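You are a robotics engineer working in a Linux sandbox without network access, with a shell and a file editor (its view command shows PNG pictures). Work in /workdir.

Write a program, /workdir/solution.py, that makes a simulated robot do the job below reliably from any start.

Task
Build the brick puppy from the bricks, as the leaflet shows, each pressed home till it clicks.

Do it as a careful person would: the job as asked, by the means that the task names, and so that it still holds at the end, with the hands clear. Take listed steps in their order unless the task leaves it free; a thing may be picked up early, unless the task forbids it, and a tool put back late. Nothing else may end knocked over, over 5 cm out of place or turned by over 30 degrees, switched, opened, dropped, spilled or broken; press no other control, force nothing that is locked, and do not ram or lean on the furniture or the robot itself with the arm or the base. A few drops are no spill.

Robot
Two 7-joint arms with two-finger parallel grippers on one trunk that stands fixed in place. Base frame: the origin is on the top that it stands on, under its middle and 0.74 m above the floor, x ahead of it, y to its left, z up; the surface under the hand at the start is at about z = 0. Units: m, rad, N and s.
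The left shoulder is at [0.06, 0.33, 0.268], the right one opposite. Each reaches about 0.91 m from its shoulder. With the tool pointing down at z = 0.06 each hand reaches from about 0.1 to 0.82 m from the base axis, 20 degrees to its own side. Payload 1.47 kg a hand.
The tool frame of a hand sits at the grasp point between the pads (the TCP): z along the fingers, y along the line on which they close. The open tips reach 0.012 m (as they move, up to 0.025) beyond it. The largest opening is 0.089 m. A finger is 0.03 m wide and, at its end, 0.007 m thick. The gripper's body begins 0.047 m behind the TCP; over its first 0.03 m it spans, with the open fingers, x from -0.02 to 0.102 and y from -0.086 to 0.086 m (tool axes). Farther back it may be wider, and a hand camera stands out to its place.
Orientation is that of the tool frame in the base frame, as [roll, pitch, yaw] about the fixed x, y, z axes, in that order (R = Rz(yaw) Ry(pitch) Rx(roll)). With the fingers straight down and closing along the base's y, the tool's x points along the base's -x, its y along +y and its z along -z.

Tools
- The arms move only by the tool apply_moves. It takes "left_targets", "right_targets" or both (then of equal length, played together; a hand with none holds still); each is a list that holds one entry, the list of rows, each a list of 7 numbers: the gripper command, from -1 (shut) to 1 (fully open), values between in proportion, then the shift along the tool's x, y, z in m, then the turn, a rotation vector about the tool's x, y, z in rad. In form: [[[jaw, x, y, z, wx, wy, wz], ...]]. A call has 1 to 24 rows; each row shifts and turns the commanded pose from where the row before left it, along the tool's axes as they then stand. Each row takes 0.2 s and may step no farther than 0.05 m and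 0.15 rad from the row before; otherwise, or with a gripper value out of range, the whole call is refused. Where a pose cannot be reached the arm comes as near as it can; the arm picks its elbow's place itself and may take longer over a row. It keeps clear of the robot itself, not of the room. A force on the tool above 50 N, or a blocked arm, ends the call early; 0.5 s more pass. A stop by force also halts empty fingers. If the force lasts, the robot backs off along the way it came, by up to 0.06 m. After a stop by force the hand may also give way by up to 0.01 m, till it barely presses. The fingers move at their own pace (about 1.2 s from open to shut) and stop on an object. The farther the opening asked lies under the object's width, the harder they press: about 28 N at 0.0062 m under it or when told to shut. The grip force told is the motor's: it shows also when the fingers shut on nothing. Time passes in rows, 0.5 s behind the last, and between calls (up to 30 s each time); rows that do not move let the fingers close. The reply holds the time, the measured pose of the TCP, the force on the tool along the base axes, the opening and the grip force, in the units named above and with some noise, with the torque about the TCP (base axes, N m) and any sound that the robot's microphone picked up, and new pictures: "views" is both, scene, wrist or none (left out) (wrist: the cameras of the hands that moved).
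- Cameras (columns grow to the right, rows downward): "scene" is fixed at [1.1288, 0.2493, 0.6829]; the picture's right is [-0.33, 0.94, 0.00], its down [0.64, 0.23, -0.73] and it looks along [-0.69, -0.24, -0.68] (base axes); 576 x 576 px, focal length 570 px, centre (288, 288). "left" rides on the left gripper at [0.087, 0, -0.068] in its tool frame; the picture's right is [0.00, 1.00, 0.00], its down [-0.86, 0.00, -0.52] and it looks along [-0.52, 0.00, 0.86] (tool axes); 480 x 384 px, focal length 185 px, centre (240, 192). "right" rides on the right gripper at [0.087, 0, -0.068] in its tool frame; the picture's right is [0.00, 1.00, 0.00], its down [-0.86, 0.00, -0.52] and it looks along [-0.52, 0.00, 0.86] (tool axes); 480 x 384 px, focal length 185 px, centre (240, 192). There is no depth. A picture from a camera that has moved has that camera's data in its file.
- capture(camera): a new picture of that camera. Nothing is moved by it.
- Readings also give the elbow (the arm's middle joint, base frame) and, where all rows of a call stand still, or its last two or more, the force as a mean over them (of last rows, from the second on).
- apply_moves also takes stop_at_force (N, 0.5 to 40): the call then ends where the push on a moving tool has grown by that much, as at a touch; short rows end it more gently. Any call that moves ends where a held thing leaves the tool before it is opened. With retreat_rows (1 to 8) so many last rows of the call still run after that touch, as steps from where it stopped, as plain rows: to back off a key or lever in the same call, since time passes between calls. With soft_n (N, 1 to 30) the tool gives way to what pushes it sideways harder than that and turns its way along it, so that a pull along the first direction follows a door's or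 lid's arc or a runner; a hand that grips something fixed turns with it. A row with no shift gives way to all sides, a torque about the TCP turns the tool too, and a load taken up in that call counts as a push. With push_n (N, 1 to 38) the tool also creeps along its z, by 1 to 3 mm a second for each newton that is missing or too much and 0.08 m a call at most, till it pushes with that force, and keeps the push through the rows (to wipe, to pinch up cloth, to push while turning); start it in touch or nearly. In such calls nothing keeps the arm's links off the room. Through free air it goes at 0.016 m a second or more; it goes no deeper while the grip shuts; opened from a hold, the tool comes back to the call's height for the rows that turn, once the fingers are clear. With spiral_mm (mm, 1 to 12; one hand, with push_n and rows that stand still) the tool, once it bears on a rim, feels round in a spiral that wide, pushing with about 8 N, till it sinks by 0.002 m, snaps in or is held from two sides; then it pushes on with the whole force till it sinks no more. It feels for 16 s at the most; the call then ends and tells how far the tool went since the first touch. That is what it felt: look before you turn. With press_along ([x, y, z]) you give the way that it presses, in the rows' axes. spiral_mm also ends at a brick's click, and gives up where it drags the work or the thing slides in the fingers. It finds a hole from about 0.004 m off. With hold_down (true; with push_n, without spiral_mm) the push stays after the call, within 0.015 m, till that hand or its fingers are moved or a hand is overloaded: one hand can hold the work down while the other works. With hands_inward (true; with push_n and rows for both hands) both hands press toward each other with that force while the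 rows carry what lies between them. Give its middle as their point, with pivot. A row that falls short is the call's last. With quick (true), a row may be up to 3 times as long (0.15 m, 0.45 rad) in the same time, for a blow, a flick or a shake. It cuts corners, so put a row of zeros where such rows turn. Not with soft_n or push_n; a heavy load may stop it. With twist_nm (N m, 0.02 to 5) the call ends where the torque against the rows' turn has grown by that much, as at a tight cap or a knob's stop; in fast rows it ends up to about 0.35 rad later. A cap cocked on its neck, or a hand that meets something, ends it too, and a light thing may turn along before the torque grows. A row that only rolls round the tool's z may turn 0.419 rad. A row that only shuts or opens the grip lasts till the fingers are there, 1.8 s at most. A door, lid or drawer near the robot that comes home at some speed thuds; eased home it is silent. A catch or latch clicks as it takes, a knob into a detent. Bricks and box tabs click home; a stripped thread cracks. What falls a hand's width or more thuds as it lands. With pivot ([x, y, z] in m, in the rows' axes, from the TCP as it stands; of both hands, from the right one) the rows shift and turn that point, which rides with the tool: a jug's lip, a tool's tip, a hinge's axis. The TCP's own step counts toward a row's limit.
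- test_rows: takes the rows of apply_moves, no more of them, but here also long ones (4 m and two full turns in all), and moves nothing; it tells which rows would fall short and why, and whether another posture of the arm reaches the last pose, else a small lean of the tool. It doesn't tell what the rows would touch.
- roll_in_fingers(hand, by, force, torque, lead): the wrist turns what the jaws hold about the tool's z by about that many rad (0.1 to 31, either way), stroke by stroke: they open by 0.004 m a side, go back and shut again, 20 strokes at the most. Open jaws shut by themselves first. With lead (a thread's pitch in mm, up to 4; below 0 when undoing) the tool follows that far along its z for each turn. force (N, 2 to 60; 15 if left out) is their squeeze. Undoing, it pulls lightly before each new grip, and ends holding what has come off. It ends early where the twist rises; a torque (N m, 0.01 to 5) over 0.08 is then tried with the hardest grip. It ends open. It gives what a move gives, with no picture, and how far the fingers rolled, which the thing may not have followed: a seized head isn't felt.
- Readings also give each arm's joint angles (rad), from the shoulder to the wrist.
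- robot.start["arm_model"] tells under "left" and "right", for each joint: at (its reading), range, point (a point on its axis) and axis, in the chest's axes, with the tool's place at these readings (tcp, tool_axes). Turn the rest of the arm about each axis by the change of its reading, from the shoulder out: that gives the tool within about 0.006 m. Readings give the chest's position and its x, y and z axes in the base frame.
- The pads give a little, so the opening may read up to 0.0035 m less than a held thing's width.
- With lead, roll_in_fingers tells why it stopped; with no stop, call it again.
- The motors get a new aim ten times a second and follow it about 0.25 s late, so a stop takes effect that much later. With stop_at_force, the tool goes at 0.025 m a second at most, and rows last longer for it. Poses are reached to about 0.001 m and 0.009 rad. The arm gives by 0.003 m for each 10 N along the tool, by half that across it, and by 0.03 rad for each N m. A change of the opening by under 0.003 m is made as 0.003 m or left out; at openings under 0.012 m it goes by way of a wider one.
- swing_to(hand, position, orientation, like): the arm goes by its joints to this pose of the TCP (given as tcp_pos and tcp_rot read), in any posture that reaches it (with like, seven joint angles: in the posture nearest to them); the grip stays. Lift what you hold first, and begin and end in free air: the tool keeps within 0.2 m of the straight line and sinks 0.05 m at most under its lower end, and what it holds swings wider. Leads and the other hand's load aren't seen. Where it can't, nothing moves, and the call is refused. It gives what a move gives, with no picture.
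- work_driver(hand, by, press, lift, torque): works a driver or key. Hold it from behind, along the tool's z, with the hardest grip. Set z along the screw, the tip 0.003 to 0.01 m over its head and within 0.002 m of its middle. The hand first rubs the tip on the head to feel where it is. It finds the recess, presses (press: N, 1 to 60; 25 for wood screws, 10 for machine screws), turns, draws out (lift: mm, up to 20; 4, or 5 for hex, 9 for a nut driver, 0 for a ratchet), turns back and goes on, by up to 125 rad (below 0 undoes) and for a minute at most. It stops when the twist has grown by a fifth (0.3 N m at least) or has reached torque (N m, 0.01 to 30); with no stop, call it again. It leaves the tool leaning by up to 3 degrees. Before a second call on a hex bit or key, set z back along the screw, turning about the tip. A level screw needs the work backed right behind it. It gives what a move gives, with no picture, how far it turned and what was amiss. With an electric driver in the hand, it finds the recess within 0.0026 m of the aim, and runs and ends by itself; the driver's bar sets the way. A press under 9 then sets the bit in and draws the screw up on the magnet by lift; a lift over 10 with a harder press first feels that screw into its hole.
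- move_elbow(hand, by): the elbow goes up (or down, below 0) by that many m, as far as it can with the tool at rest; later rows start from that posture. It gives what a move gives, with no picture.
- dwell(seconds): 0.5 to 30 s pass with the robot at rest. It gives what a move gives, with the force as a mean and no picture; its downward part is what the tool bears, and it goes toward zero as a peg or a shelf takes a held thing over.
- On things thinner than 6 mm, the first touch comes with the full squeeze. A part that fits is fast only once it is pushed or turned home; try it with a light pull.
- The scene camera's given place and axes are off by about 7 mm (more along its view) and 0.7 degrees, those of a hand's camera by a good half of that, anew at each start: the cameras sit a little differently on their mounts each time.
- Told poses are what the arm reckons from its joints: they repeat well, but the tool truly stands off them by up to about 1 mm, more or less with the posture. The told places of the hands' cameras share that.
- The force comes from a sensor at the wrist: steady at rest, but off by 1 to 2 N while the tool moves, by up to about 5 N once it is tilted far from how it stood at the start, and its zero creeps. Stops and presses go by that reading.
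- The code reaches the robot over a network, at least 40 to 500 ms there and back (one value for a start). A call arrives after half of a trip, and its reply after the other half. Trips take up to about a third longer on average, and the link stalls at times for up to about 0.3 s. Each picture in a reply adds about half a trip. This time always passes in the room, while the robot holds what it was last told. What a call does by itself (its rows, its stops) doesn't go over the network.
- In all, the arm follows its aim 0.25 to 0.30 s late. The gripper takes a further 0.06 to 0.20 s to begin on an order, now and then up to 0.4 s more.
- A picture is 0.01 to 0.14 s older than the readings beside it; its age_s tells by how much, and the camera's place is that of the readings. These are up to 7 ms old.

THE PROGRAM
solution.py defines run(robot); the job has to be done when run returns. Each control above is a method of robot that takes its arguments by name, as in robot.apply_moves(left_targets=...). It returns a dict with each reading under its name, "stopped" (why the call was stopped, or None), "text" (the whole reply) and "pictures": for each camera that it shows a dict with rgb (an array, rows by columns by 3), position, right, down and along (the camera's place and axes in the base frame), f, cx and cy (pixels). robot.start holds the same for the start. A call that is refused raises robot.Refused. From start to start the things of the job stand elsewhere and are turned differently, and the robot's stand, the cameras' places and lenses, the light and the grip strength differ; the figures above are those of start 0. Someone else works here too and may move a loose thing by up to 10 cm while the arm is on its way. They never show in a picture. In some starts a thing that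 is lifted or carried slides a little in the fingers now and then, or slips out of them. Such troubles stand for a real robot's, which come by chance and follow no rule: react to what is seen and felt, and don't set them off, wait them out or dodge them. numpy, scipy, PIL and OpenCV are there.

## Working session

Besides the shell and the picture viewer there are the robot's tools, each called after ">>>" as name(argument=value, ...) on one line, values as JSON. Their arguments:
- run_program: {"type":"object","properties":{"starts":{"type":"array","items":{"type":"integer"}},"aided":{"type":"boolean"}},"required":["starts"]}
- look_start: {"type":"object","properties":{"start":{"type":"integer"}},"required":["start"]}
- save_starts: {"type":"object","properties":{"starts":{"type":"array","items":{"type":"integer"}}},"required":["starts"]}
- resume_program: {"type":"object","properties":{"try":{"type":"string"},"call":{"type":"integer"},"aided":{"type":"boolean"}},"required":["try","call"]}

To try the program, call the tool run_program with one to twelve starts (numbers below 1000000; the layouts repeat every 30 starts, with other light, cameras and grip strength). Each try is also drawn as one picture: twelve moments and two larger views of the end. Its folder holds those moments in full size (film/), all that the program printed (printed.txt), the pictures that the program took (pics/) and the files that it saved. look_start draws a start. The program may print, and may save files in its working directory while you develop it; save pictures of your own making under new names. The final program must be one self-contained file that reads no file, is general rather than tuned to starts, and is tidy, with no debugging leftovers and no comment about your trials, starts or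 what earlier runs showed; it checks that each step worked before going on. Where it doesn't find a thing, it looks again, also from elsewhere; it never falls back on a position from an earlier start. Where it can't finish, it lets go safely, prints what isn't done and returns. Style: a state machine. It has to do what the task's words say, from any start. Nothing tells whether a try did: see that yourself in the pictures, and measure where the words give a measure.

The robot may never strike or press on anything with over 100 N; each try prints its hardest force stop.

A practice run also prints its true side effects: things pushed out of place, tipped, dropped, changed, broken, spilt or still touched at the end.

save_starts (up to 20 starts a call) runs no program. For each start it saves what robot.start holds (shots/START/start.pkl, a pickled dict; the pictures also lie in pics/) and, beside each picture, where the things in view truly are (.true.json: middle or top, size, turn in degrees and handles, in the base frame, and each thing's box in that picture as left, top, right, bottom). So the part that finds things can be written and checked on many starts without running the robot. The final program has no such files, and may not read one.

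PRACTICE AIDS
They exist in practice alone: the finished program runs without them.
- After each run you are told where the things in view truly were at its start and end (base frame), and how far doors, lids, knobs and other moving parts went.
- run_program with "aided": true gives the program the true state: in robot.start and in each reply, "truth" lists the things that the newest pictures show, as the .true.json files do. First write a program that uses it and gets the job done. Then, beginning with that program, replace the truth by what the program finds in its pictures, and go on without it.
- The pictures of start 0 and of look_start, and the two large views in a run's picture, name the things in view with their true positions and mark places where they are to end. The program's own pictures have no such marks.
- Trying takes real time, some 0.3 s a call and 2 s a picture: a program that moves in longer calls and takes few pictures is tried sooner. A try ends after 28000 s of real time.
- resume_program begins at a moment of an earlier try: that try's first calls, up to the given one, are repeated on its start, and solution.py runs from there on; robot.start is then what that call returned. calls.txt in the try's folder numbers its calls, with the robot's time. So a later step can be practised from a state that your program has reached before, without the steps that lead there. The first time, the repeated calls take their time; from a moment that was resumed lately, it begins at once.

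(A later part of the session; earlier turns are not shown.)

```bash
cd /workdir; cat src/c_room.py src/e_world.py
```

```text
# ----------------------------------------------------------------------------------------------
# Pictures, and the room that they show
# ----------------------------------------------------------------------------------------------

TABLE_COLOUR = np.array([0.78, 1.0, 1.17], np.float32)
CAMERA_MOUNT = pose((0.0866, 0, -0.0677), rot(1, -0.5437) @ rot(2, QUARTER))
GRIPPER_ROW = 335
CELL = 0.005
GROUND = np.stack(np.meshgrid(np.arange(-0.9, 1.5, CELL), np.arange(-1.3, 1.3, CELL), [0.0],
                              indexing='ij'), axis=-1)[:, :, 0]


def entry(origins, directions, normals, offsets):
    """How far along each ray it enters a convex body (inf where it misses)."""
    rate = directions @ normals.T
    reach = (offsets - origins @ normals.T) / np.where(abs(rate) < 1e-9, 1e-9, rate)
    enters = np.where(rate <= -1e-9, reach, 0).max(-1)
    return np.where(enters < np.where(rate > -1e-9, reach, np.inf).min(-1), enters, np.inf)


def lookup(image, pixels, outside=0.0):
    """The image at pixel places that may lie between pixels."""
    places = pixels.reshape(-1, pixels.shape[-2], 2).astype(np.float32)
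    values = cv2.remap(image.astype(np.float32, copy=False), places, None, cv2.INTER_LINEAR,
                       borderValue=(outside,) * 3)
    return values.reshape(pixels.shape[:-1] + image.shape[2:])


def disc(radius):
    return cv2.getStructuringElement(cv2.MORPH_ELLIPSE, (2 * radius + 1,) * 2)


def grown(mask, radius):
    return cv2.dilate(mask.astype(np.uint8), disc(radius)) > 0


def patches(mask, least):
    """The connected parts of a mask that have so many pixels, the largest first."""
    count, labels, stats, _ = cv2.connectedComponentsWithStats(mask.astype(np.uint8))
    areas = stats[:, cv2.CC_STAT_AREA]
    return [labels == i for i in np.argsort(-areas) if i and areas[i] >= least]


def rectangle(points):
    """The smallest rectangle round points on the table: its pose (x along it) and half sizes."""
    middle, size, degrees = cv2.minAreaRect(points[:, :2].astype(np.float32))
    yaw = np.radians(degrees) + (QUARTER if size[1] > size[0] else 0)
    return flat(*middle, yaw), np.array([max(size), min(size)]) / 2


def robot_balls(arms):
    """Balls that cover all of the robot."""
    balls = [arm.balls() for arm in arms]
    for start, end, radius in POLE_RODS + [rod for arm in arms for rod in column_rods(arm.chain.shoulder)]:
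        count = int(norm(np.subtract(end, start)) / 0.03) + 2
        balls.append(np.linspace((*start, radius + 0.004), (*end, radius + 0.004), count))
    return np.vstack(balls + [np.linspace((-0.08, 0, 0.075, 0.032), (0.04, 0, 0.075, 0.032), 5)])


class View:
    """A picture, the camera that took it, and where in it the robot is in the way."""

    def __init__(self, picture, camera, trim, balls):
        self.camera, self.f = camera, picture['f']
        self.centre = np.array([picture['cx'], picture['cy']]) - 0.5
        axes = np.column_stack([picture['right'], picture['down'], picture['along']])
        self.told = pose(picture['position'], Rotation.from_matrix(axes).as_matrix())
        self.pose = self.told @ trim
        self.tool = self.told @ inverse(CAMERA_MOUNT)
        self.shape = picture['rgb'].shape[:2]
        self.clear = ~self._covered(balls)
        self.colour = self._balanced(picture['rgb'].astype(np.float32))
        red, green, blue = np.moveaxis(cv2.GaussianBlur(self.colour, (0, 0), 0.6), -1, 0)
        self.blueness = (2 * blue - red - green) / (red + green + 0.2)
        self.table = (self.blueness > 0.1) & (self.blueness < 0.55) & (green > red) & (green > 0.2)

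    @property
    def eye(self):
        return self.pose[:3, 3]

    def project(self, points):
        """The pixels at which points are seen; those behind the camera fall far outside."""
        local = (points - self.eye) @ self.pose[:3, :3]
        ahead = local[..., 2:] > 0.005
        return np.where(ahead, local[..., :2] / local[..., 2:].clip(0.005) * self.f + self.centre, -1e4)

    def rays(self, pixels=None):
        """The unit directions in which the pixels look; of the whole picture, if none are given."""
        if pixels is None:
            pixels = np.stack(np.meshgrid(*map(np.arange, self.shape[::-1])), axis=-1)
        local = np.concatenate([(pixels - self.centre) / self.f, np.ones(pixels.shape[:-1] + (1,))], -1)
        return (local / norm(local)[..., None]) @ self.pose[:3, :3].T

    def on_level(self, pixels=None, height=0.0):
        """The points at this height that the pixels show."""
        rays = self.rays(pixels)
        return self.eye + rays * ((height - self.eye[2]) / rays[..., 2:].clip(max=-0.02))

    def _covered(self, balls):
        towards = balls[:, :3] - self.eye
        distance = norm(towards)
        outside = distance > balls[:, 3] + 0.01
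        rims = np.sqrt(1 - (balls[outside, 3] / distance[outside]) ** 2)
        cosines = self.rays()[::2, ::2] @ (towards / distance[:, None])[outside].T
        covered = grown((cosines > rims).any(-1).repeat(2, 0).repeat(2, 1), 2)
        if self.camera != 'scene':
            covered[GRIPPER_ROW:] = True
        return covered

    def _balanced(self, rgb):
        """The picture with its colour cast and brightness evened out by the table's colour."""
        red, green, blue = np.moveaxis(cv2.blur(rgb, (3, 3)), -1, 0) + 1
        bluish = self.clear & (blue > 1.15 * red) & (blue < 2 * red) & (blue > 0.95 * green) & (red > 30)
        if bluish.sum() < 500:
            return rgb / rgb.mean()
        tint = (blue / red)[bluish]
        return rgb / np.median(rgb[bluish][tint >= np.median(tint)], axis=0) * TABLE_COLOUR


class Room:
    """The table, the walls beside it, the leaflet and whatever else stands on the table."""

    def __init__(self):
        self.table, self.leaflet, self.walls, self.clutter = None, None, [], []

    def on_table(self, points, inset=0.0):
        frame, half = self.table
        return np.all(abs(apply(inverse(frame), points)[..., :2]) < half - inset, axis=-1)

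    def unhidden(self, view):
        """The pixels in which neither the robot nor the leaflet nor clutter hides the table."""
        bodies = [(frame, np.vstack([np.eye(3), -np.eye(3)]), np.tile(half, 2))
                  for frame, half in self.clutter]
        if self.leaflet is not None:
            back, up = LEAFLET_TOP / norm(LEAFLET_TOP)
            bodies.append((self.leaflet, np.array([X, -X, Y, Z, -Z, (0, -up, back)]),
                           np.array([LEAFLET_HALF_WIDTH] * 2 + [LEAFLET_DEPTH, LEAFLET_TOP[1], 0, 0])))
        rays, clear = view.rays(), view.clear
        for frame, normals, offsets in bodies:
            hit = entry(apply(inverse(frame), view.eye), rays @ frame[:3, :3], normals, offsets + 0.006)
            clear = clear & np.isinf(hit)
        return clear

    def _votes(self, views):
        """For each cell of the ground, how many views show it, and how many show table there."""
        shown = tables = 0
        for view in views:
            pixels, clear = view.project(GROUND), self.unhidden(view)
            shown = shown + lookup(clear, pixels)
            tables = tables + lookup(clear & view.table, pixels)
        return shown, tables

    def _find_table(self, shown, tables, share):
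        cells = (tables > 0.9) & (tables > share * shown)
        found = patches(cv2.morphologyEx(cells.astype(np.uint8), cv2.MORPH_OPEN, disc(3)), 4000)
        self.table = rectangle(GROUND[found[0]]) if found else None
        return bool(found)

    def _find_leaflet(self, shown, tables):
        """Looks for a long straight edge with table before it and none behind."""
        share = tables / (shown + 0.3)
        inside = self.on_table(GROUND, 0.01)
        before = np.where(inside & (shown > 0.5), share, 0.4)
        behind = np.where(inside, 1 - share, -1)
        best = 0.0
        for yaw in yaw_of(self.table[0]) + np.radians(np.r_[-25:26, 155:206]):
            corner = flat(0, 0, yaw)
            reach = np.arange(-LEAFLET_HALF_WIDTH - 0.02, LEAFLET_HALF_WIDTH + 0.021, CELL)
            x, y = np.meshgrid(reach, reach, indexing='ij')
            along, back = np.moveaxis(apply(inverse(corner), np.stack([x, y, 0 * x], -1)), -1, 0)[:2]
            under = (abs(along) < LEAFLET_HALF_WIDTH) & (back > 0) & (back < 0.05)
            round_it = (abs(along) < LEAFLET_HALF_WIDTH + 0.02) & (back > -0.02) & (back < 0.02) & ~under
            score = sum(cv2.filter2D(image.astype(np.float32), -1, np.float32(kernel / kernel.sum()))
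                        for image, kernel in ((behind, under), (before, round_it)))
            if score.max() > best:
                best, self.leaflet = score.max(), flat(*GROUND.reshape(-1, 3)[score.argmax(), :2], yaw)
        self.score = best
        return best > 1.2

    def read(self, views):
        """Reads the room from views all round. Tells if the table and the leaflet were found."""
        self.__init__()
        votes = self._votes(views)
        if not (self._find_table(*votes, 0.25) and self._find_leaflet(*votes)):
            return False
        shown, tables = self._votes(views)
        if not self._find_table(shown, tables, 0.5):
            return False
        frame, half = self.table
        along, across = frame[:2, 0], frame[:2, 1] * np.sign(frame[:2, 1] @ self.leaflet[:2, 1])
        self.walls = [(normal, normal @ frame[:2, 3] + reach) for normal, reach in
                      ((across, half[1]), (along, half[0] + 0.12), (-along, half[0] + 0.12))]
        self.maps = shown, tables
        return True


# ----------------------------------------------------------------------------------------------
# What is known of the parts on the table
# ----------------------------------------------------------------------------------------------

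@dataclass(eq=False)
class Piece:
    """A loose part, with the view in which it was last seen."""
    part: Part
    pose: np.ndarray
    view: View = None


class World:
    """The room, the base plate with what is built on it, and the loose pieces."""

    def __init__(self, arms):
        self.arms, self.room = arms, Room()
        self.plate, self.built, self.pieces = None, [], []
        self.trims = {}

    def look(self, arm):
        picture = arm.picture()
        return View(picture, arm.hand, self.trims.get(arm.hand, np.eye(4)), robot_balls(self.arms))

    def structure_height(self):
        return max([BASE.full_height] + [step.place[2, 3] + step.part.full_height for step in self.built])

    def structure_boxes(self):
        if self.plate is None:
            return []
        return [BASE.box(self.plate)] + [step.part.box(self.plate @ step.place) for step in self.built]

    def away_from_neighbour(self, step):
        """The direction away from a built part that the step's part comes to lie against, or zero."""
        def length(of):
            return of.part.half[int(of.yaw != 0)] / PITCH
        sides = [np.sign(step.column - other.column) for other in self.built if other.level == step.level
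                 and abs(step.column - other.column) < length(step) + length(other) + 0.5]
        return sum(sides) * self.plate[:3, 0]

    def expect(self, part, frame):
        """Notes a piece that was just set down."""
        if tilt_of(frame) < 0.3:
            self.pieces.append(Piece(part, flat(*frame[:2, 3], yaw_of(frame))))

    def likely_places(self, part, near):
        """Places to look at for a part, each with a height to look from."""
        alike = [piece.pose[:3, 3] for piece in self.pieces if piece.part.colour == part.colour]
        grid = GROUND[::44, ::44].reshape(-1, 3)
        grid = grid[self.room.on_table(grid, 0.02) & (leaflet_gap(grid, self.room.leaflet) > 0)]
        grid = grid[np.argsort(norm(grid - near))]
        return [(near, 0.2)] + [(place, 0.11) for place in alike] + [(place, 0.22) for place in grid]
```

```bash
cd /workdir; cat src/f_plan.py
```

```text
# ----------------------------------------------------------------------------------------------
# Choosing grips and ways
# ----------------------------------------------------------------------------------------------

LOOK_HEIGHT = 0.07          # over a grasp
CARRY_HEIGHT = 0.045        # over a place
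LOOSE_HEIGHT = 0.026        # that loose parts may have
JAW_MARGIN = 0.014
LEANS = np.array([0, .25, -.25, .5, -.45, -.6, .7, .85, 1.0, 1.12])
SKEWS = (0, .15, -.15, .3, -.3, .45, -.45)
HEADINGS = np.arange(8) * np.pi / 4


def tip_height(part):
    """How far over the part's underside the finger tips stand: over the studs round it, if they can."""
    return {COLLAR: 0.0015, TILE: 0.0025}.get(part, 0.008)


def tip_depth(opening, lean):
    """How far under the TCP the lowest corner of the fingers is."""
    return tip_reach(opening) * np.cos(lean) + FINGER_HALF_WIDTH * abs(np.sin(lean))


def grasp(part, frame, heading, lean=0.0):
    """The tool pose that takes a part lying on the table, and the part's width between the pads."""
    rotation = tool_rotation(heading, lean)
    corners = apply(frame, part.corners)
    width = np.ptp(corners @ rotation[:, 1])
    pad = np.array([-FINGER_HALF_WIDTH * np.clip(lean / 0.7, -1, 1), 0, tip_reach(width)])
    position = apply(frame, part.middle) - rotation @ pad
    position[2] = corners[:, 2].min() + tip_height(part) + tip_depth(width, lean)
    return pose(position, rotation), width


def building_grips(step):
    """The poses of the part in the tool frame with which it can be pressed on."""
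    headings = (0, np.pi) if step.part.top == 'slope' else (0,)
    return [inverse(shifted(grasp(step.part, np.eye(4), heading)[0], step.grip_shift * X))
            for heading in headings]


def cheapest(choices):
    return min(filter(None, choices), key=lambda choice: choice.cost, default=None)


@dataclass(eq=False)
class Plan:
    """How a piece is taken. With a stopover it is only set down there, to be gripped anew."""
    piece: Piece
    pick: Reach
    grip: np.ndarray        # the piece's pose in the tool frame
    width: float
    cost: float
    lean: float = 0.0
    stopover: Reach = None


class Planner:
    """Finds grips, places and ways for the arms in the world as it is known."""

    def __init__(self, arms, world):
        self.arms, self.world = arms, world
        self.shunned = []

    def other(self, arm):
        return self.arms[arm is self.arms[0]]

    def _reaches(self, space, goals, height):
        """Like Space.reaches; far postures cost more, and poses that have failed are passed over."""
        found = space.reaches(goals, height)
        for i, reach in enumerate(found):
            if reach:
                failures = sum(arm is space.arm and apart(tool, reach.goal) < 0.02 and
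                               norm(turn_between(tool, reach.goal)) < 0.2 for arm, tool in self.shunned)
                reach.cost += 0.3 * norm((reach.joints - space.arm.joints) * JOINT_WEIGHTS) + 2 * failures
                found[i] = reach if failures < 2 else None
        return found

    def _among_pieces(self, arm, width, piece, squeeze):
        """The space for taking this piece; its loose neighbours may be nudged by squeeze."""
        boxes = [other.part.box(other.pose) for other in self.world.pieces
                 if other is not piece and apart(other.pose, piece.pose) < 0.25]
        boxes = [(frame, half - squeeze) for frame, half in boxes] + self.world.structure_boxes()
        return Space(arm, self.world.room, tool_balls(min(width + JAW_MARGIN, WIDEST)), boxes)

    def put(self, arm, step, grip, plate_shift=(0, 0, 0)):
        """The best way to bring the part, so gripped, to its place in the puppy."""
        plate = shifted(self.world.plate, plate_shift)
        turns = (0,) if step.part.top == 'slope' else (0, np.pi)
        goals = [plate @ step.place @ flat(0, 0, turn) @ inverse(grip) for turn in turns]
        found = self._reaches(Space(arm, self.world.room, tool_balls(2 * PITCH + JAW_MARGIN)),
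                              goals, CARRY_HEIGHT)
        for reach in filter(None, found):
            reach.cost += 8 * apart(reach.goal @ CAMERA_MOUNT, plate)
        return cheapest(found)

    def buildable(self, plate_shift=(0, 0, 0)):
        """Whether the places still to fill are all in reach."""
        return all(any(self.put(arm, step, grip, plate_shift)
                       for arm in self.arms for grip in building_grips(step))
                   for step in LEAFLET_STEPS[len(self.world.built):])

    def plate_drag(self):
        """A pose with the shut fingers just over the plate, and a shift that brings it into reach."""
        world = self.world

        def crowding(shift):
            frame, half = BASE.box(shifted(world.plate, shift))
            return sum(max(0.0, 0.06 - box_gap(piece.pose[:3, 3], frame, half)) for piece in world.pieces)

        shifts = [rot(2, heading) @ X * length for heading in HEADINGS for length in (0.045, 0.07, 0.1, 0.14)]
        spots = [(x, y, BASE.full_height + tip_reach(0) + 0.008) for x in (-0.08, 0, 0.08) for y in (-0.04, 0, 0.04)]
        goals = [pose(spot, tool_rotation(heading)) for spot in apply(world.plate, spots) for heading in HEADINGS]
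        for shift in sorted(shifts, key=lambda shift: norm(shift) + 3 * crowding(shift)):
            corners = apply(shifted(world.plate, shift), BASE.corners)
            if not (world.room.on_table(corners, 0.02).all() and leaflet_gap(corners, world.room.leaflet).min() > 0.03
                    and self.buildable(0.6 * shift) and self.buildable(shift)):
                continue
            touches = []
            for arm in self.arms:
                starts = self._reaches(Space(arm, world.room, tool_balls(0), world.structure_boxes()),
                                       goals, world.structure_height() + 0.02)
                ends = Space(arm, world.room, tool_balls(0)).reaches([shifted(g, shift) for g in goals], 0.0)
                touches += [start for start, end in zip(starts, ends)
                            if start and end and abs(start.joints - end.joints).max() < 1]
            if touches:
                return min(touches, key=lambda touch: touch.cost + 30 * apart(touch.goal, world.plate)), shift
        return None, None

    def direct(self, piece, step, squeeze=0.0):
        """The best plan that takes the piece straight to its place."""
        if tilt_of(piece.pose) > 0.15:
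            return None
        plans = []
        for arm in self.arms:
            space = self._among_pieces(arm, 2 * PITCH, piece, squeeze)
            for grip in building_grips(step):
                goals = [frame @ inverse(grip) for frame in piece.part.alike(piece.pose)]
                pick = cheapest(self._reaches(space, goals, LOOK_HEIGHT))
                put = pick and self.put(arm, step, grip)
                if put:
                    plans.append(Plan(piece, pick, grip, 2 * PITCH, pick.cost + put.cost))
        return cheapest(plans)

    def _leaning_picks(self, piece, squeeze):
        """Ways to take a piece with a leaning hand, each with the lean that sets it down best."""
        tilt = tilt_of(piece.pose)
        axes = [sign * axis for axis in piece.pose[:3, :3].T if abs(axis[2]) < 0.2 for sign in (1, -1)]
        for arm in self.arms:
            for closing, skew in ((axis, skew) for axis in axes for skew in SKEWS):
                heading = np.arctan2(closing[1], closing[0]) - QUARTER + skew
                goals, widths = zip(*(grasp(piece.part, piece.pose, heading, lean) for lean in LEANS))
                if widths[0] > WIDEST - JAW_MARGIN:
                    continue
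                space = self._among_pieces(arm, widths[0], piece, squeeze)
                for lean, pick in zip(LEANS, self._reaches(space, goals, LOOK_HEIGHT)):
                    if not pick:
                        continue
                    up = pick.goal[:3, :3].T @ piece.pose[:3, 2]
                    ends = np.r_[np.arctan2(up[0], -up[2]), -np.pi, np.pi].clip(LEANS.min(), LEANS.max())
                    tilts = np.arccos((up[0] * np.sin(ends) - up[2] * np.cos(ends)).clip(-1, 1))
                    if tilts.min() < max(0.3, tilt - 1.4):
                        end = ends[tilts.argmin()]
                        cost = (pick.cost + 6 * abs(skew) + abs(lean) + abs(end) + 4 * tilts.min()
                                + 15 * widths[0])
                        yield Plan(piece, pick, inverse(pick.goal) @ piece.pose, widths[0], cost, lean), end

    def _free_spots(self, piece):
        """Clear places on the table in easy reach, the best first."""
        world, spots = self.world, GROUND[::6, ::6].reshape(-1, 3)
        spots = spots[world.room.on_table(spots, 0.08)]
        gaps = [norm(spots - other.pose[:3, 3]) - norm(other.part.half) for other in world.pieces
                if other is not piece]
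        gaps += [box_gap(spots, *box) for box in world.structure_boxes() + world.room.clutter]
        gaps += [leaflet_gap(spots, world.room.leaflet) - 0.04, norm(spots) - 0.15]
        ranges = np.array([norm(spots - arm.chain.shoulder * [1, 1, 0]) for arm in self.arms])
        gap = np.min(gaps + [ranges.min(0) - 0.2], axis=0)
        cost = (norm(spots - piece.pose[:3, 3]) + 0.5 * norm(spots - world.plate[:3, 3])
                + 15 * (0.075 - gap).clip(0) + 5 * (ranges.min(0) - 0.58).clip(0))
        chosen = []
        for i in np.argsort(cost):
            if gap[i] > 0.045 and all(norm(spots[i] - spot) > 0.07 for spot in chosen):
                chosen.append(spots[i])
        return chosen[:20]

    def stopover(self, plan, lean, step):
        """The best way to set the piece down with this lean, where it can be taken anew."""
        arm, part = plan.pick.arm, plan.piece.part
        space = self._among_pieces(arm, plan.width, plan.piece, 0.0)
        for spot in self._free_spots(plan.piece):
            space.boxes = space.boxes + [other.part.box(other.pose) for other in self.world.pieces if
                                         other is not plan.piece and norm(other.pose[:3, 3] - spot) < 0.2]
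            goals = []
            for heading in HEADINGS:
                frame = pose(rotation=tool_rotation(heading, lean)) @ plan.grip
                low = min(apply(frame, part.corners)[:, 2].min(), -tip_depth(plan.width, lean) - 0.001)
                position = np.r_[(spot - apply(frame, part.middle))[:2], -low]
                goals.append(pose(position, tool_rotation(heading, lean)))
            for reach in sorted(filter(None, space.reaches(goals, CARRY_HEIGHT)), key=lambda r: r.cost + 0.3
                                * norm((r.joints - plan.pick.joints) * JOINT_WEIGHTS))[:3]:
                lying = reach.goal @ plan.grip
                if tilt_of(lying) > 0.3 or self.direct(Piece(part, flat(*lying[:2, 3], yaw_of(lying))), step):
                    return reach
        return None

    def relay(self, piece, step, squeeze=0.0):
        """The best plan that brings the piece to a better place, or sets it on its feet."""
        for plan, lean in sorted(self._leaning_picks(piece, squeeze), key=lambda pair: pair[0].cost)[:8]:
            plan.stopover = self.stopover(plan, lean, step)
            if plan.stopover:
                return plan
        return None

    def fetch(self, step):
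        """The best plan for any loose piece of the step's kind."""
        pieces = [piece for piece in self.world.pieces if piece.part is step.part]
        for squeeze in (0.0, 0.006):
            for way in (self.direct, self.relay):
                plan = cheapest([way(piece, step, squeeze) for piece in pieces])
                if plan:
                    return plan
        return None

    def open_space(self, arm, load=None, others=None):
        """The space for travelling, with a load (part, grip) or without."""
        tool = np.vstack([tool_balls(arm.opening)] + ([part_balls(*load)] if load else []))
        return Space(arm, self.world.room, tool, self.world.structure_boxes(), LOOSE_HEIGHT, others)

    def viewpoint(self, point, height, arms=None, headings=HEADINGS):
        """The best pose from which a hand's camera looks down at the point."""
        for up, back in ((0, -0.04), (0, 0.02), (0.06, -0.03), (0.06, 0.06), (0.12, 0.14), (0.2, 0.26)):
            goals = [pose(point * [1, 1, 0] + (height + up) * Z - back * rot(2, heading) @ X,
                          tool_rotation(heading)) for heading in headings]
            best = cheapest([reach for arm in arms or self.arms
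                             for reach in self._reaches(self.open_space(arm), goals, 0.0)])
            if best:
                return best
        return None

    def parkings(self, arm, swept):
        """Folded postures of this arm that are clear of the swept balls, the best first."""
        goals = [pose(arm.chain.shoulder + rot(2, bearing) @ (radius, 0, up), tool_rotation(bearing + turn))
                 for bearing in np.arange(-1.8, 1.0, 0.2) * arm.chain.mirror[1]
                 for radius, up in ((0.2, 0.08), (0.26, 0.08), (0.36, 0.08), (0.3, 0.18), (0.42, 0.16))
                 for turn in (np.pi, QUARTER, -QUARTER)]
        found = list(filter(None, self._reaches(self.open_space(arm), goals, 0.0)))
        for reach in found:
            balls = arm.balls(reach.joints[None])[INNER_BALLS:]
            reach.cost += 40 * max(0.0, 0.2 - (ball_gap(balls[:, :3], swept) - balls[:, 3]).min())
        return [reach.joints for reach in sorted(found, key=lambda reach: reach.cost)[:6]]

    def _make_way(self, arm, swept, gap):
        """Parks the arm if it is nearer than this to the swept balls."""
        balls = arm.balls()[INNER_BALLS:]
        if (ball_gap(balls[:, :3], swept) - balls[:, 3]).min() < gap:
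            for parking in self.parkings(arm, swept):
                way = self.open_space(arm, others=self.other(arm).balls()).route(arm.joints, parking)
                if way and all(arm.swing(posture) for posture in way):
                    break

    def travel(self, arm, joints, load=None):
        """Moves the arm to the posture; the other arm makes way first. Tells if it got there."""
        other = self.other(arm)
        for gap in (ARM_GAP + 0.04, 0.25):
            route = self.open_space(arm, load).route(arm.joints, joints)
            if route is None:
                return False
            ends = [arm.joints] + route
            self._make_way(other, arm.balls(np.vstack([np.linspace(a, b, 8) for a, b in zip(ends, route)])), gap)
            route = self.open_space(arm, load, other.balls()).route(arm.joints, joints)
            if route and all(arm.swing(posture) for posture in route):
                return True
            if arm.stopped:
                break
        return False
```

```bash
cd /workdir; cat src/g_job.py; cat dev/truthworld.py dev/wrap.py dev/trace.py dev/build.sh dev/data.py
```

```text
# ----------------------------------------------------------------------------------------------
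# The job
# ----------------------------------------------------------------------------------------------

SURVEY_HEIGHT = 0.36
ALIGN_HEIGHT = 0.009        # of a part over its home, before it is lowered onto the studs
NEIGHBOUR_GAP = 0.003       # kept from a part beside its place on the way down
HELD_FORCE, TOP_FORCE = 18, 30
FINE = np.array([0.0004, 0.0004, 0.0015])
SEAT_TRIALS = 0.001 * np.array([(0, 0, 0), (0, 0, 0), (1, 0, 0), (-1, 0, 0), (0, 1, 0), (0, -1, 0), (2, 0, 0), (-2, 0, 0)])
SHUT_TIPS = 0.004            # the opening for pressing with the finger tips
SETBACKS_ALLOWED = 14


class State(Enum):
    SURVEY = auto()         # look all round from high up
    CHOOSE = auto()         # choose a piece, an arm and a grip for the next step
    SEARCH = auto()         # look elsewhere for what is missing
    CALIBRATE = auto()      # find how the hand's camera sits on its mount
    DRAG_PLATE = auto()     # draw the base plate to where the arms can build on it
    APPROACH = auto()       # go over the piece and look at it closely
    GRASP = auto()
    SET_DOWN = auto()       # put the piece on the table for a better grip
    CARRY = auto()
    ALIGN = auto()          # bring the part just over its studs
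    PRESS = auto()          # press it home in the fingers
    PRESS_TOP = auto()      # press it home with the finger tips
    CHECK = auto()          # let go and look at the result
    RECOVER = auto()        # free the hand after something went wrong
    FINISH = auto()
    DONE = auto()


class Job:
    """The state machine. Each state is a method of the same name that returns the next state."""

    def __init__(self, robot):
        self.arms = [Arm(robot, hand) for hand in ('left', 'right')]
        self.world = World(self.arms)
        self.planner = Planner(self.arms, self.world)
        self.arm = self.plan = self.goal = self.sights = self.trouble = None
        self.last_seen = np.zeros(3)
        self.setbacks = self.seatings = self.rounds = 0

    def run(self):
        state = State.SURVEY
        while state is not State.DONE:
            state = getattr(self, state.name.lower())()

    @property
    def step(self):
        return LEAFLET_STEPS[len(self.world.built)]

    @property
    def load(self):
        return self.plan.piece.part, self.plan.grip

    @property
    def holding(self):
        return self.arm.jaw == -1 and self.arm.opening > 0.012

    def setback(self, trouble, then=State.RECOVER):
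        self.trouble = trouble
        self.setbacks += 1
        return then if self.setbacks <= SETBACKS_ALLOWED else State.FINISH

    def survey(self):
        for arm in self.arms:
            arm.raise_elbow()
            arm.set_jaws(WIDEST)
            arm.rise(SURVEY_HEIGHT + 0.02 * self.setbacks - arm.tool[2, 3])
        views = []
        for arm in self.arms:
            views.append(self.world.look(arm))
            turn = -np.sign(arm.joints[6]) * QUARTER
            for _ in range(3):
                joints = np.r_[arm.joints[:6], np.clip(wrap(arm.joints[6] + turn), -3, 3)]
                if self.planner.travel(arm, joints):
                    views.append(self.world.look(arm))
        if not self.world.survey(views):
            return self.setback('the table or the leaflet was not found',
                                State.SURVEY if self.setbacks < 2 else State.FINISH)
        return State.CHOOSE

    def choose(self):
        if len(self.world.built) == len(LEAFLET_STEPS):
            return State.FINISH
        self.rounds += 1
        if self.rounds > 60:
            return self.setback(f'no good grip on the {self.step.part.name}', State.FINISH)
        if self.world.plate is None:
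            return State.SEARCH
        if not self.planner.buildable():
            return State.DRAG_PLATE
        self.plan = self.planner.fetch(self.step)
        if not self.plan:
            return State.SEARCH
        self.arm, self.sights = self.plan.pick.arm, None
        self.last_seen = self.plan.piece.pose[:3, 3]
        return State.APPROACH if self.arm.hand in self.world.trims else State.CALIBRATE

    def search(self):
        wanted = BASE if self.world.plate is None else self.step.part
        if self.sights is None:
            self.sights = self.world.likely_places(wanted, self.last_seen)
        while self.sights:
            reach = self.planner.viewpoint(*self.sights.pop(0))
            if reach and self.planner.travel(reach.arm, reach.joints):
                self.world.scan(self.world.look(reach.arm))
                return State.CHOOSE
        return self.setback(f'the {wanted.name} was not found in reach', State.FINISH)

    def calibrate(self):
        plate, views = self.world.plate, []
        self.arm.set_jaws(WIDEST)
        for heading in yaw_of(plate) + 0.6 + QUARTER * np.arange(4):
            reach = self.planner.viewpoint(plate[:3, 3], self.world.structure_height() + 0.09,
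                                           [self.arm], [heading])
            if reach and self.planner.travel(self.arm, reach.joints):
                views.append(self.world.look(self.arm))
        if not self.world.calibrate(self.arm.hand, views):
            return self.setback('the base plate was not seen clearly', State.CHOOSE)
        return State.CHOOSE

    def drag_plate(self):
        touch, shift = self.planner.plate_drag()
        if touch is None:
            return self.setback('the base plate is out of reach', State.FINISH)
        arm = self.arm = touch.arm
        if arm.hand not in self.world.trims:
            return State.CALIBRATE
        arm.set_jaws(SHUT_TIPS)
        if not (self.planner.travel(arm, touch.joints) and arm.slide(touch.goal, 0.005, touch=5)
                and arm.feel_down(0.014)):
            self.planner.shunned += [(arm, touch.goal)] * 2
            return self.setback('the base plate could not be drawn into reach')
        arm.shift(-0.002 * Z)
        arm.shift(shift, 0.006)
        self.world.plate = shifted(self.world.plate, shift)
        return State.RECOVER

    def approach(self):
        arm, pick = self.arm, self.plan.pick
        arm.set_jaws(self.plan.width + JAW_MARGIN)
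        if not self.planner.travel(arm, pick.joints):
            self.planner.shunned += [(arm, pick.goal)] * 2
            return self.setback(f'no way to the {self.step.part.name}')
        view = self.world.look(arm)
        self.world.scan(view)
        plan = self.world.plate is not None and self.planner.fetch(self.step)
        if (not plan or plan.pick.arm is not arm or plan.piece.view is not view
                or abs(plan.pick.joints - arm.joints).max() > 0.35 or apart(plan.pick.goal, arm.tool) > 0.02):
            return State.CHOOSE
        self.plan = plan
        return State.GRASP

    def grasp(self):
        arm, plan, part = self.arm, self.plan, self.plan.piece.part
        goal = plan.pick.goal
        self.planner.shunned.append((arm, goal))
        arm.set_jaws(plan.width + JAW_MARGIN)
        if not (arm.slide(shifted(goal, (LOOSE_HEIGHT + 0.01) * Z)) and
                arm.slide(shifted(goal, 0.003 * Z), 0.005, touch=6)):
            return self.setback(f'something is in the way at the {part.name}')
        if part.height < BRICK_HEIGHT:
            if not arm.feel_down(0.014):
                return self.setback('the table was not felt')
            lift = tip_height(part) + tip_depth(plan.width, plan.lean) - tip_depth(arm.opening, plan.lean)
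            goal = shifted(goal, (arm.tool[2, 3] + lift - goal[2, 3]) * Z)
        arm.settle(goal, (0.0012, 0.0012, 0.0006))
        arm.set_jaws(0)
        if not self.holding or not (plan.stopover or abs(arm.opening - plan.width) < 0.004):
            return self.setback(f'the {part.name} was not gripped squarely')
        if not plan.stopover:
            grip = self.world.gripped(self.world.look(arm), part, plan.pick.goal @ plan.grip)
            if grip is None:
                return self.setback(f'the {part.name} is not between the fingers')
            plan.grip = grip
        self.world.pieces.remove(plan.piece)
        self.planner.shunned.pop()
        arm.rise(CARRY_HEIGHT + 0.005)
        return State.SET_DOWN if plan.stopover else State.CARRY

    def set_down(self):
        arm, plan = self.arm, self.plan
        there = (self.holding and self.planner.travel(arm, plan.stopover.joints, self.load)
                 and arm.slide(shifted(plan.stopover.goal, 0.012 * Z)))
        if not (there and self.holding and arm.feel_down(0.02)):
            return self.setback(f'the {plan.piece.part.name} could not be set down')
        arm.set_jaws(plan.width + JAW_MARGIN)
        self.world.expect(plan.piece.part, arm.tool @ plan.grip)
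        arm.rise(LOOK_HEIGHT)
        self.world.scan(self.world.look(arm))
        return State.CHOOSE

    def carry(self):
        arm, name = self.arm, self.step.part.name
        for _ in range(4):
            put = self.holding and self.planner.put(arm, self.step, self.plan.grip)
            if not (put and self.planner.travel(arm, put.joints, self.load) and self.holding):
                return self.setback(f'the {name} did not get to its place')
            goal = self.measure()
            if goal is None:
                return self.setback(f'the {name} or its place was not seen')
            if apart(goal, arm.tool) < 0.012 and norm(turn_between(arm.tool, goal)) < 0.2:
                self.goal, self.seatings = goal, 0
                return State.ALIGN
        return self.setback('the base plate keeps moving')

    def measure(self):
        """Looks at the held part and the plate. Gives the tool pose that has the part at home."""
        view = self.world.look(self.arm)
        grip = self.world.held(view, *self.load)
        if grip is None or not self.world.find_plate(view, self.load):
            return None
        self.plan.grip = grip
        held = view.tool @ grip
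        home = min(self.step.part.alike(self.world.plate @ self.step.place),
                   key=lambda frame: norm(turn_between(held, frame)))
        return home @ inverse(held) @ self.arm.tool

    def align(self):
        arm, name = self.arm, self.step.part.name
        aside = NEIGHBOUR_GAP * self.world.away_from_neighbour(self.step)
        if arm.tool[2, 3] > self.goal[2, 3] + 0.02:
            if not (arm.slide(shifted(self.goal, aside + (LOOSE_HEIGHT + 0.006) * Z)) and
                    arm.slide(shifted(self.goal, aside + ALIGN_HEIGHT * Z), 0.005, touch=5)):
                return self.setback(f'something is in the way of the {name}')
        for _ in range(4):
            arm.settle(shifted(self.goal, ALIGN_HEIGHT * Z), FINE)
            self.goal = self.measure() if self.holding else None
            if self.goal is None:
                return self.setback(f'the {name} or its place was not seen')
            if apart(self.goal, arm.tool) > 0.012:
                arm.rise(CARRY_HEIGHT)
                return self.setback('the base plate was moved', State.CARRY)
            if apart(self.goal, arm.tool) < 0.0006 and norm(turn_between(arm.tool, self.goal)) < 0.025:
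                break
        return State.PRESS

    def press(self):
        arm, part = self.arm, self.step.part
        arm.settle(shifted(self.goal, ALIGN_HEIGHT * Z + arm.tool[:3, :3] @ SEAT_TRIALS[self.seatings]), FINE)
        if arm.feel_down(ALIGN_HEIGHT + 0.002) and arm.tool[2, 3] - self.goal[2, 3] < STUD_HEIGHT + 0.003:
            sunk = arm.press(HELD_FORCE)
            if arm.clicks:
                return State.CHECK
            if sunk > 0.0012:
                return State.PRESS_TOP
        self.seatings += 1
        arm.rise(ALIGN_HEIGHT - STUD_HEIGHT)
        if self.seatings == len(SEAT_TRIALS) or not self.holding:
            return self.setback(f'the {part.name} does not click home')
        self.goal = self.measure()
        return State.ALIGN if self.goal is not None else self.setback(f'the {part.name} was not seen')

    def press_top(self):
        arm, part = self.arm, self.step.part
        arm.set_jaws(2 * PITCH + JAW_MARGIN)
        top = self.goal @ self.plan.grip @ pose(part.full_height * Z)
        over = pose(top[:3, 3] + (tip_reach(0) + ALIGN_HEIGHT) * Z, self.goal[:3, :3])
        arm.slide(shifted(over, 0.004 * Z))
        arm.set_jaws(SHUT_TIPS)
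        arm.settle(over, 0.0012)
        if arm.feel_down(ALIGN_HEIGHT + 0.002):
            arm.press(TOP_FORCE)
        arm.rise(0.01)
        return State.CHECK if arm.clicks else self.setback(f'the {part.name} does not click home')

    def check(self):
        arm, step = self.arm, self.step
        arm.set_jaws(2 * PITCH + JAW_MARGIN)
        arm.rise(CARRY_HEIGHT + 0.01)
        if not self.world.confirm(self.world.look(arm), step):
            return self.setback(f'the {step.part.name} is not in its place')
        self.setbacks = self.rounds = 0
        self.planner.shunned.clear()
        return State.CHOOSE

    def recover(self):
        arm = self.arm
        self.last_seen = arm.tool[:3, 3]
        if self.holding and self.plan.piece not in self.world.pieces:
            arm.rise(max(0.0, self.world.structure_height() + CARRY_HEIGHT - arm.tool[2, 3]))
            self.plan.stopover = self.planner.stopover(self.plan, self.plan.lean, self.step)
            return State.SET_DOWN if self.plan.stopover else State.FINISH
        if arm.jaw == -1:
            arm.set_jaws(self.plan.width + JAW_MARGIN)
        arm.rise(max(0.0, self.world.structure_height() + LOOK_HEIGHT + 0.02 - arm.tool[2, 3]))
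        self.world.scan(self.world.look(arm))
        return State.CHOOSE

    def finish(self):
        if self.arm and self.holding:
            self.arm.slide(shifted(self.arm.tool, (0.02 - self.arm.tool[2, 3]) * Z), touch=3)
            self.arm.set_jaws(self.plan.width + JAW_MARGIN)
        for arm in self.arms:
            if arm.tool[2, 3] < 0.25:
                arm.rise(0.06)
        left = LEAFLET_STEPS[len(self.world.built):]
        if left:
            print(f'Not done, as {self.trouble}. Still to put on: '
                  + ', '.join(f'{step.part.name} (step {step.number})' for step in left) + '.')
        else:
            print('The puppy is built.')
        return State.DONE


def run(robot):
    Job(robot).run()


# ---- development: perception replaced by the truth ----
_NAMES = {'green base plate': BASE, 'white two-by-two brick': WHITE, 'orange two-by-two brick': ORANGE, 'brown two-by-three brick': BROWN3, 'brown two-by-two brick': BROWN2,
          'white two-by-two sloped brick': TAIL, 'red two-by-two building plate': COLLAR, 'brown two-by-four brick': BROWN4, 'black two-by-four brick': BLACK4,
          'beige two-by-two sloped brick': SNOUT, 'brown two-by-two building tile': TILE}


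def _things(truth):
    things = truth if isinstance(truth, list) else truth.get('things', [])
    out = []
    for t in things:
        part = _NAMES.get(t['name'])
        if part:
            c = np.array(t['centre'], float)
            out.append((part, flat(c[0], c[1], np.radians(t['yaw']), c[2] - part.full_height / 2), t))
    return out


class TruthWorld(World):
    def look(self, arm):
        view = super().look(arm)
        view.truth = _things(arm.robot.last['truth'])
        return view

    def survey(self, views):
        if not self.room.read(views):
            return False
        for view in views:
            self.scan(view, False)
        return True

    def scan(self, view, prune=True):
        self.find_plate(view)
        clear = self.room.unhidden(view)
        for piece in list(self.pieces):
            if prune and lookup(clear, view.project(piece.pose[None, :3, 3]))[0] > 0.9 and norm(piece.pose[:3, 3] - view.eye) < 0.4:
                self.pieces.remove(piece)
        for part, frame, t in view.truth:
            if part is BASE or frame[2, 3] > 0.004:
                continue
            if t['tilt'] > 10:
                note('TILTED', t)
                continue
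            frame[2, 3] = 0
            self.pieces = [p for p in self.pieces if apart(p.pose, frame) > 0.02] + [Piece(part, frame, view)]

    def find_plate(self, view, load=None):
        for part, frame, t in view.truth:
            if part is BASE:
                frame[2, 3] = 0
                self.plate = frame if self.plate is None else min(BASE.alike(frame), key=lambda f: norm(turn_between(f, self.plate)))
                return True
        return False

    def calibrate(self, hand, views):
        self.trims[hand] = np.eye(4)
        return True

    def gripped(self, view, part, frame):
        return self.held(view, part, inverse(view.tool) @ frame)

    def held(self, view, part, grip):
        guess = view.tool @ grip
        near = [(f, t) for p, f, t in view.truth if p is part and norm(f[:3, 3] - guess[:3, 3]) < 0.02]
        if not near:
            return None
        frame = min(part.alike(near[0][0]), key=lambda f: norm(turn_between(f, guess)))
        new = inverse(view.tool) @ frame
        note('HELD', part.name, (new[:3, 3] * 1000).round(1), 'tilt', near[0][1]['tilt'], 'SLID' if norm(new[:3, 3] - grip[:3, 3]) > 0.0018 else '')
        return pose(new[:3, 3], grip[:3, :3])

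    def confirm(self, view, step):
        self.find_plate(view)
        home = self.plate @ step.place
        ok = any(p is step.part and norm(f[:3, 3] - home[:3, 3]) < 0.0025 for p, f, t in view.truth)
        if ok:
            self.built.append(step)
        return ok


World = TruthWorld


# ---- development wrapper (not part of the final program) ----
import pickle as _pickle, time as _time, traceback as _traceback
np.set_printoptions(precision=4, suppress=True, linewidth=160)
_LOG = []


def note(*a):
    text = ' '.join(map(str, a))
    _LOG.append(('note', text, None))
    with open('notes.txt', 'a') as f:
        f.write(text + '\n')


def _strip(reply):
    if not isinstance(reply, dict):
        return reply
    r = dict(reply)
    r['pictures'] = {k: {a: b for a, b in p.items() if a != 'rgb'} for k, p in (reply.get('pictures') or {}).items()}
    return r


class _Recorder:
    def __init__(self, robot):
        self._robot, self.start, self.Refused = robot, robot.start, robot.Refused
        self.last = robot.start
        self.count = 0
        _LOG.append(('start', {}, _strip(robot.start)))

    def __getattr__(self, name):
        method = getattr(self._robot, name)

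        def call(**kw):
            self.count += 1
            try:
                reply = method(**kw)
            except self.Refused as e:
                _LOG.append((name, kw, str(e)))
                note('  #%d REFUSED' % self.count, name, e)
                raise
            _LOG.append((name, kw, _strip(reply)))
            self.last = reply
            hand = kw.get('hand') or kw.get('camera') or ('left' if 'left_targets' in kw else 'right')
            extra = [l[:200] for l in reply['text'].split('\n') if not l.startswith(('time', 'left', 'right', 'chest'))]
            opts = {k: v for k, v in kw.items() if k in ('stop_at_force', 'push_n')}
            if hand + '_tcp_pos' in reply:
                note('  #%d' % self.count, name[:5], hand, reply.get('time'), opts or '', reply[hand + '_tcp_pos'], 'F', reply[hand + '_ft_force'],
                     'w', reply[hand + '_grip_width'], extra or '')
            else:
                note('  #%d' % self.count, name, hand, extra)
            return reply
        return call


_run = run


def run(robot):
    t0 = _time.time()
    try:
        _run(_Recorder(robot))
    finally:
        _pickle.dump(_LOG, open('log.pkl', 'wb'))
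        print('real %.0f s, cpu %.0f s' % (_time.time() - t0, _time.process_time()))


# ---- development: state trace ----
def _traced(self):
    state = State.SURVEY
    while state is not State.DONE:
        n = len(self.world.built)
        note('STATE', state.name, n, LEAFLET_STEPS[n].part.name if n < 14 else '', 'cpu %.0f' % _time.process_time(),
             ('RELAY lean %.2f' % self.plan.lean) if state is State.GRASP and self.plan.stopover else '')
        state = getattr(self, state.name.lower())()


def _setback(self, trouble, then=State.RECOVER, _old=Job.setback):
    note('SETBACK', trouble)
    print('setback at call', self.arms[0].robot.count, ':', trouble)
    return _old(self, trouble, then)


Job.run, Job.setback = _traced, _setback
#!/bin/bash
# build.sh final | dev | truth
cd /workdir
case $1 in
 final) cat src/*.py > solution.py;;
 dev) cat src/*.py dev/trace.py dev/wrap.py > solution.py;;
 truth) cat src/*.py dev/truthworld.py dev/trace.py dev/wrap.py > solution.py;;
esac
python -m py_compile solution.py && wc -l solution.py
"""Loading of saved starts and recorded runs."""
import pickle, glob, json, os, re, sys
import numpy as np, cv2
np.set_printoptions(precision=4, suppress=True, linewidth=170)
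NAMES = {'green base plate':'BASE','white two-by-two brick':'WHITE','orange two-by-two brick':'ORANGE','brown two-by-three brick':'BROWN3','brown two-by-two brick':'BROWN2',
 'white two-by-two sloped brick':'TAIL','red two-by-two building plate':'COLLAR','brown two-by-four brick':'BROWN4','black two-by-four brick':'BLACK4','beige two-by-two sloped brick':'SNOUT','brown two-by-two building tile':'TILE'}
def shot(i): return pickle.load(open(f'/workdir/shots/{i}/start.pkl','rb'))
def layout(i):
    "true things of a layout"
    th={}
    for n in (i%30,i%30+30):
        for c in ['scene','left','right']:
            f=f'/workdir/shots/{n}/pics/000_{c}.true.json'
            if os.path.exists(f):
                for t in json.load(open(f))['things']:
                    if all(np.linalg.norm(np.subtract(t['centre'],k[1]))>0.01 for k in th): th[(t['name'],tuple(t['centre']))]=t
    return list(th.values())
def load_log(run):
    "list of (name, kwargs, reply) with the pictures put back"
    d=run if os.path.isdir(run) else glob.glob(f'/workdir/runs/{run}*')[0]
    log=pickle.load(open(d+'/log.pkl','rb'))
    files={c:sorted(glob.glob(f'{d}/pics/*_{c}.png'),key=lambda f:int(os.path.basename(f).split('_')[0])) for c in ('scene','left','right')}
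    for name,kw,r in log:
        if isinstance(r,dict):
            for c,p in r['pictures'].items():
                p['file']=files[c].pop(0); p['rgb']=cv2.imread(p['file'])[...,::-1].copy()
    return log
def load_src(*parts):
    import types
    m=types.ModuleType('sol'); sys.modules['sol']=m
    for f in sorted(glob.glob('/workdir/src/*.py')):
        if not parts or os.path.basename(f)[0] in parts: exec(compile(open(f).read(),f,'exec'),m.__dict__)
    return m
```

```bash
cd /workdir; cat dev/mont.py dev/nv.sh dev/t_room.py; ls runs/015_start33/pics | head -30; ls runs/015_start33/pics | wc -l; grep -n STATE runs/015_start33/notes.txt | head -40
```

```text
import sys,glob
from PIL import Image, ImageDraw
def mont(fs,out,cols=4,crop=None,scale=1):
    ims=[Image.open(f).convert('RGB') for f in fs]
    if crop: ims=[i.crop(crop) for i in ims]
    ims=[i.resize((int(i.width*scale),int(i.height*scale)),Image.LANCZOS) for i in ims]
    w=max(i.width for i in ims); h=max(i.height for i in ims)
    W=Image.new('RGB',(cols*w,((len(ims)+cols-1)//cols)*h))
    for j,im in enumerate(ims):
        ImageDraw.Draw(im).text((2,2),fs[j].split('/')[-1][:-4],fill=(255,255,0))
        W.paste(im,((j%cols)*w,(j//cols)*h))
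    W.save(out)
if __name__=='__main__':
    mont(sys.argv[1:],'v/m.png')
#!/bin/bash
# nv.sh run from to : compact notes between two calls
awk -v a=$2 -v b=$3 '/^  #/{n=substr($1,2)+0} n>=a && n<=b' /workdir/runs/$1*/notes.txt | sed 's/apply //; s/\["stopped in row \([0-9]*\)[^:]*: \(.\{0,45\}\).*/STOP \1 \2/; s/the force on the tool changed by as much as w/touch/; s/{.stop_at_force.: \([0-9]*\)}/t\1/; s/ cpu [0-9]*//; s/,//g; s/right/R/; s/left/L/; s/0\.\([0-9]\{3\}\)/.\1/g' | cut -c1-170
from data import *
import time
S=load_src('a','b','c')
from types import SimpleNamespace as NS
def views_of(log,upto=None,cams=('left','right','scene')):
    start=log[0][2]; chains={h:S.Chain(h,start['arm_model'][h]['range']) for h in ('left','right')}
    last=start; V=[]
    for name,kw,r in log:
        if not isinstance(r,dict): continue
        if 'left_tcp_pos' in r: last=r
        for cam,p in r['pictures'].items():
            if cam not in cams: continue
            arms=[NS(chain=chains[h],joints=np.array(last[h+'_joint angles']),opening=last[h+'_grip_width']) for h in chains]
            v=S.View(p,cam,np.eye(4),S.robot_balls(arms)); v.rgb=p['rgb']; v.file=p['file']; v.truth=r.get('truth'); v.reading=last; V.append(v)
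            if upto and len(V)>=upto: return V
    return V
if __name__=='__main__':
  tiles=[]
  for run in sys.argv[1:]:
    t=time.time(); V=views_of(load_log(run),10,('left','right')); t1=time.time()
    room=S.Room(); ok=room.read(V)
    i=int(run.split('start')[1]); L=[t for t in layout(i) if t['name']=='leaflet'][0]
    Lt=S.flat(*L['centre'][:2],np.radians(L['yaw']))@S.pose((0,-0.0965,0)); E=S.inverse(Lt)@room.leaflet
    print(run,ok,'score %.2f'%room.score,'table',room.table[0][:2,3],np.degrees(S.yaw_of(room.table[0])).round(1),room.table[1]*2,'leaflet err',E[:2,3],np.degrees(S.yaw_of(E)).round(1),'wall behind %.3f'%(room.walls[0][1]-room.walls[0][0]@Lt[:2,3]),'rel yaw %.1f'%np.degrees(S.wrap(S.yaw_of(Lt)-S.yaw_of(room.table[0]),np.pi)),'%.1f %.1f'%(t1-t,time.time()-t1))
    shown,tables=room.maps
    im=np.dstack([tables/(shown+.01)*255]*3).astype('u1'); im[shown<.5]=(90,0,0)
    px=lambda P:np.round((np.asarray(P)[:,[1,0]]-S.GROUND[0,0,[1,0]])/S.CELL).astype(int)
    f,h=room.table; cv2.polylines(im,[px(S.apply(f,[(a*h[0],b*h[1],0) for a,b in((1,1),(1,-1),(-1,-1),(-1,1))]))],True,(0,0,255))
    cv2.polylines(im,[px(S.apply(room.leaflet,[(.21,0,0),(.21,.193,0),(-.21,.193,0),(-.21,0,0)]))],True,(0,255,0))
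    tiles.append(im[::-1,::-1])
  while len(tiles)%4 and len(tiles)>4: tiles.append(0*im)
  cv2.imwrite('v/m.png',np.vstack([np.hstack(tiles[k:k+4]) for k in range(0,len(tiles),4)]))
000_left.json
000_left.png
000_right.json
000_right.png
000_scene.json
000_scene.png
005_left.json
005_left.png
010_left.json
010_left.png
012_left.json
012_left.png
015_left.json
015_left.png
016_right.json
016_right.png
018_right.json
018_right.png
021_right.json
021_right.png
024_right.json
024_right.png
027_left.json
027_left.png
029_left.json
029_left.png
033_left.json
033_left.png
037_left.json
037_left.png
264
1:STATE SURVEY 0 white 2x2 brick cpu 1 
21:STATE CHOOSE 0 white 2x2 brick cpu 8 
22:STATE CALIBRATE 0 white 2x2 brick cpu 8 
33:STATE CHOOSE 0 white 2x2 brick cpu 9 
34:STATE APPROACH 0 white 2x2 brick cpu 9 
38:STATE GRASP 0 white 2x2 brick cpu 9 
47:STATE CARRY 0 white 2x2 brick cpu 9 
51:STATE ALIGN 0 white 2x2 brick cpu 10 
82:STATE PRESS 0 white 2x2 brick cpu 10 
97:STATE ALIGN 0 white 2x2 brick cpu 10 
122:STATE PRESS 0 white 2x2 brick cpu 11 
130:STATE CHECK 0 white 2x2 brick cpu 11 
134:STATE CHOOSE 1 white 2x2 brick cpu 11 
135:STATE APPROACH 1 white 2x2 brick cpu 11 
138:STATE GRASP 1 white 2x2 brick cpu 11 
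144:STATE RECOVER 1 white 2x2 brick cpu 11 
148:STATE CHOOSE 1 white 2x2 brick cpu 11 
149:STATE APPROACH 1 white 2x2 brick cpu 11 
152:STATE GRASP 1 white 2x2 brick cpu 11 
160:STATE CARRY 1 white 2x2 brick cpu 11 
164:STATE ALIGN 1 white 2x2 brick cpu 12 
177:STATE PRESS 1 white 2x2 brick cpu 12 
183:STATE CHECK 1 white 2x2 brick cpu 12 
187:STATE CHOOSE 2 orange 2x2 brick cpu 12 
188:STATE APPROACH 2 orange 2x2 brick cpu 12 
193:STATE GRASP 2 orange 2x2 brick cpu 12 
201:STATE CARRY 2 orange 2x2 brick cpu 13 
206:STATE ALIGN 2 orange 2x2 brick cpu 13 
232:STATE PRESS 2 orange 2x2 brick cpu 13 
244:STATE CHECK 2 orange 2x2 brick cpu 13 
248:STATE CHOOSE 3 brown 2x3 brick cpu 13 
249:STATE APPROACH 3 brown 2x3 brick cpu 13 
252:STATE GRASP 3 brown 2x3 brick cpu 14 
261:STATE CARRY 3 brown 2x3 brick cpu 14 
265:STATE ALIGN 3 brown 2x3 brick cpu 14 
287:STATE PRESS 3 brown 2x3 brick cpu 14 
295:STATE CHECK 3 brown 2x3 brick cpu 15 
299:STATE CHOOSE 4 brown 2x3 brick cpu 15 
300:STATE APPROACH 4 brown 2x3 brick cpu 15 
303:STATE GRASP 4 brown 2x3 brick cpu 15 
```

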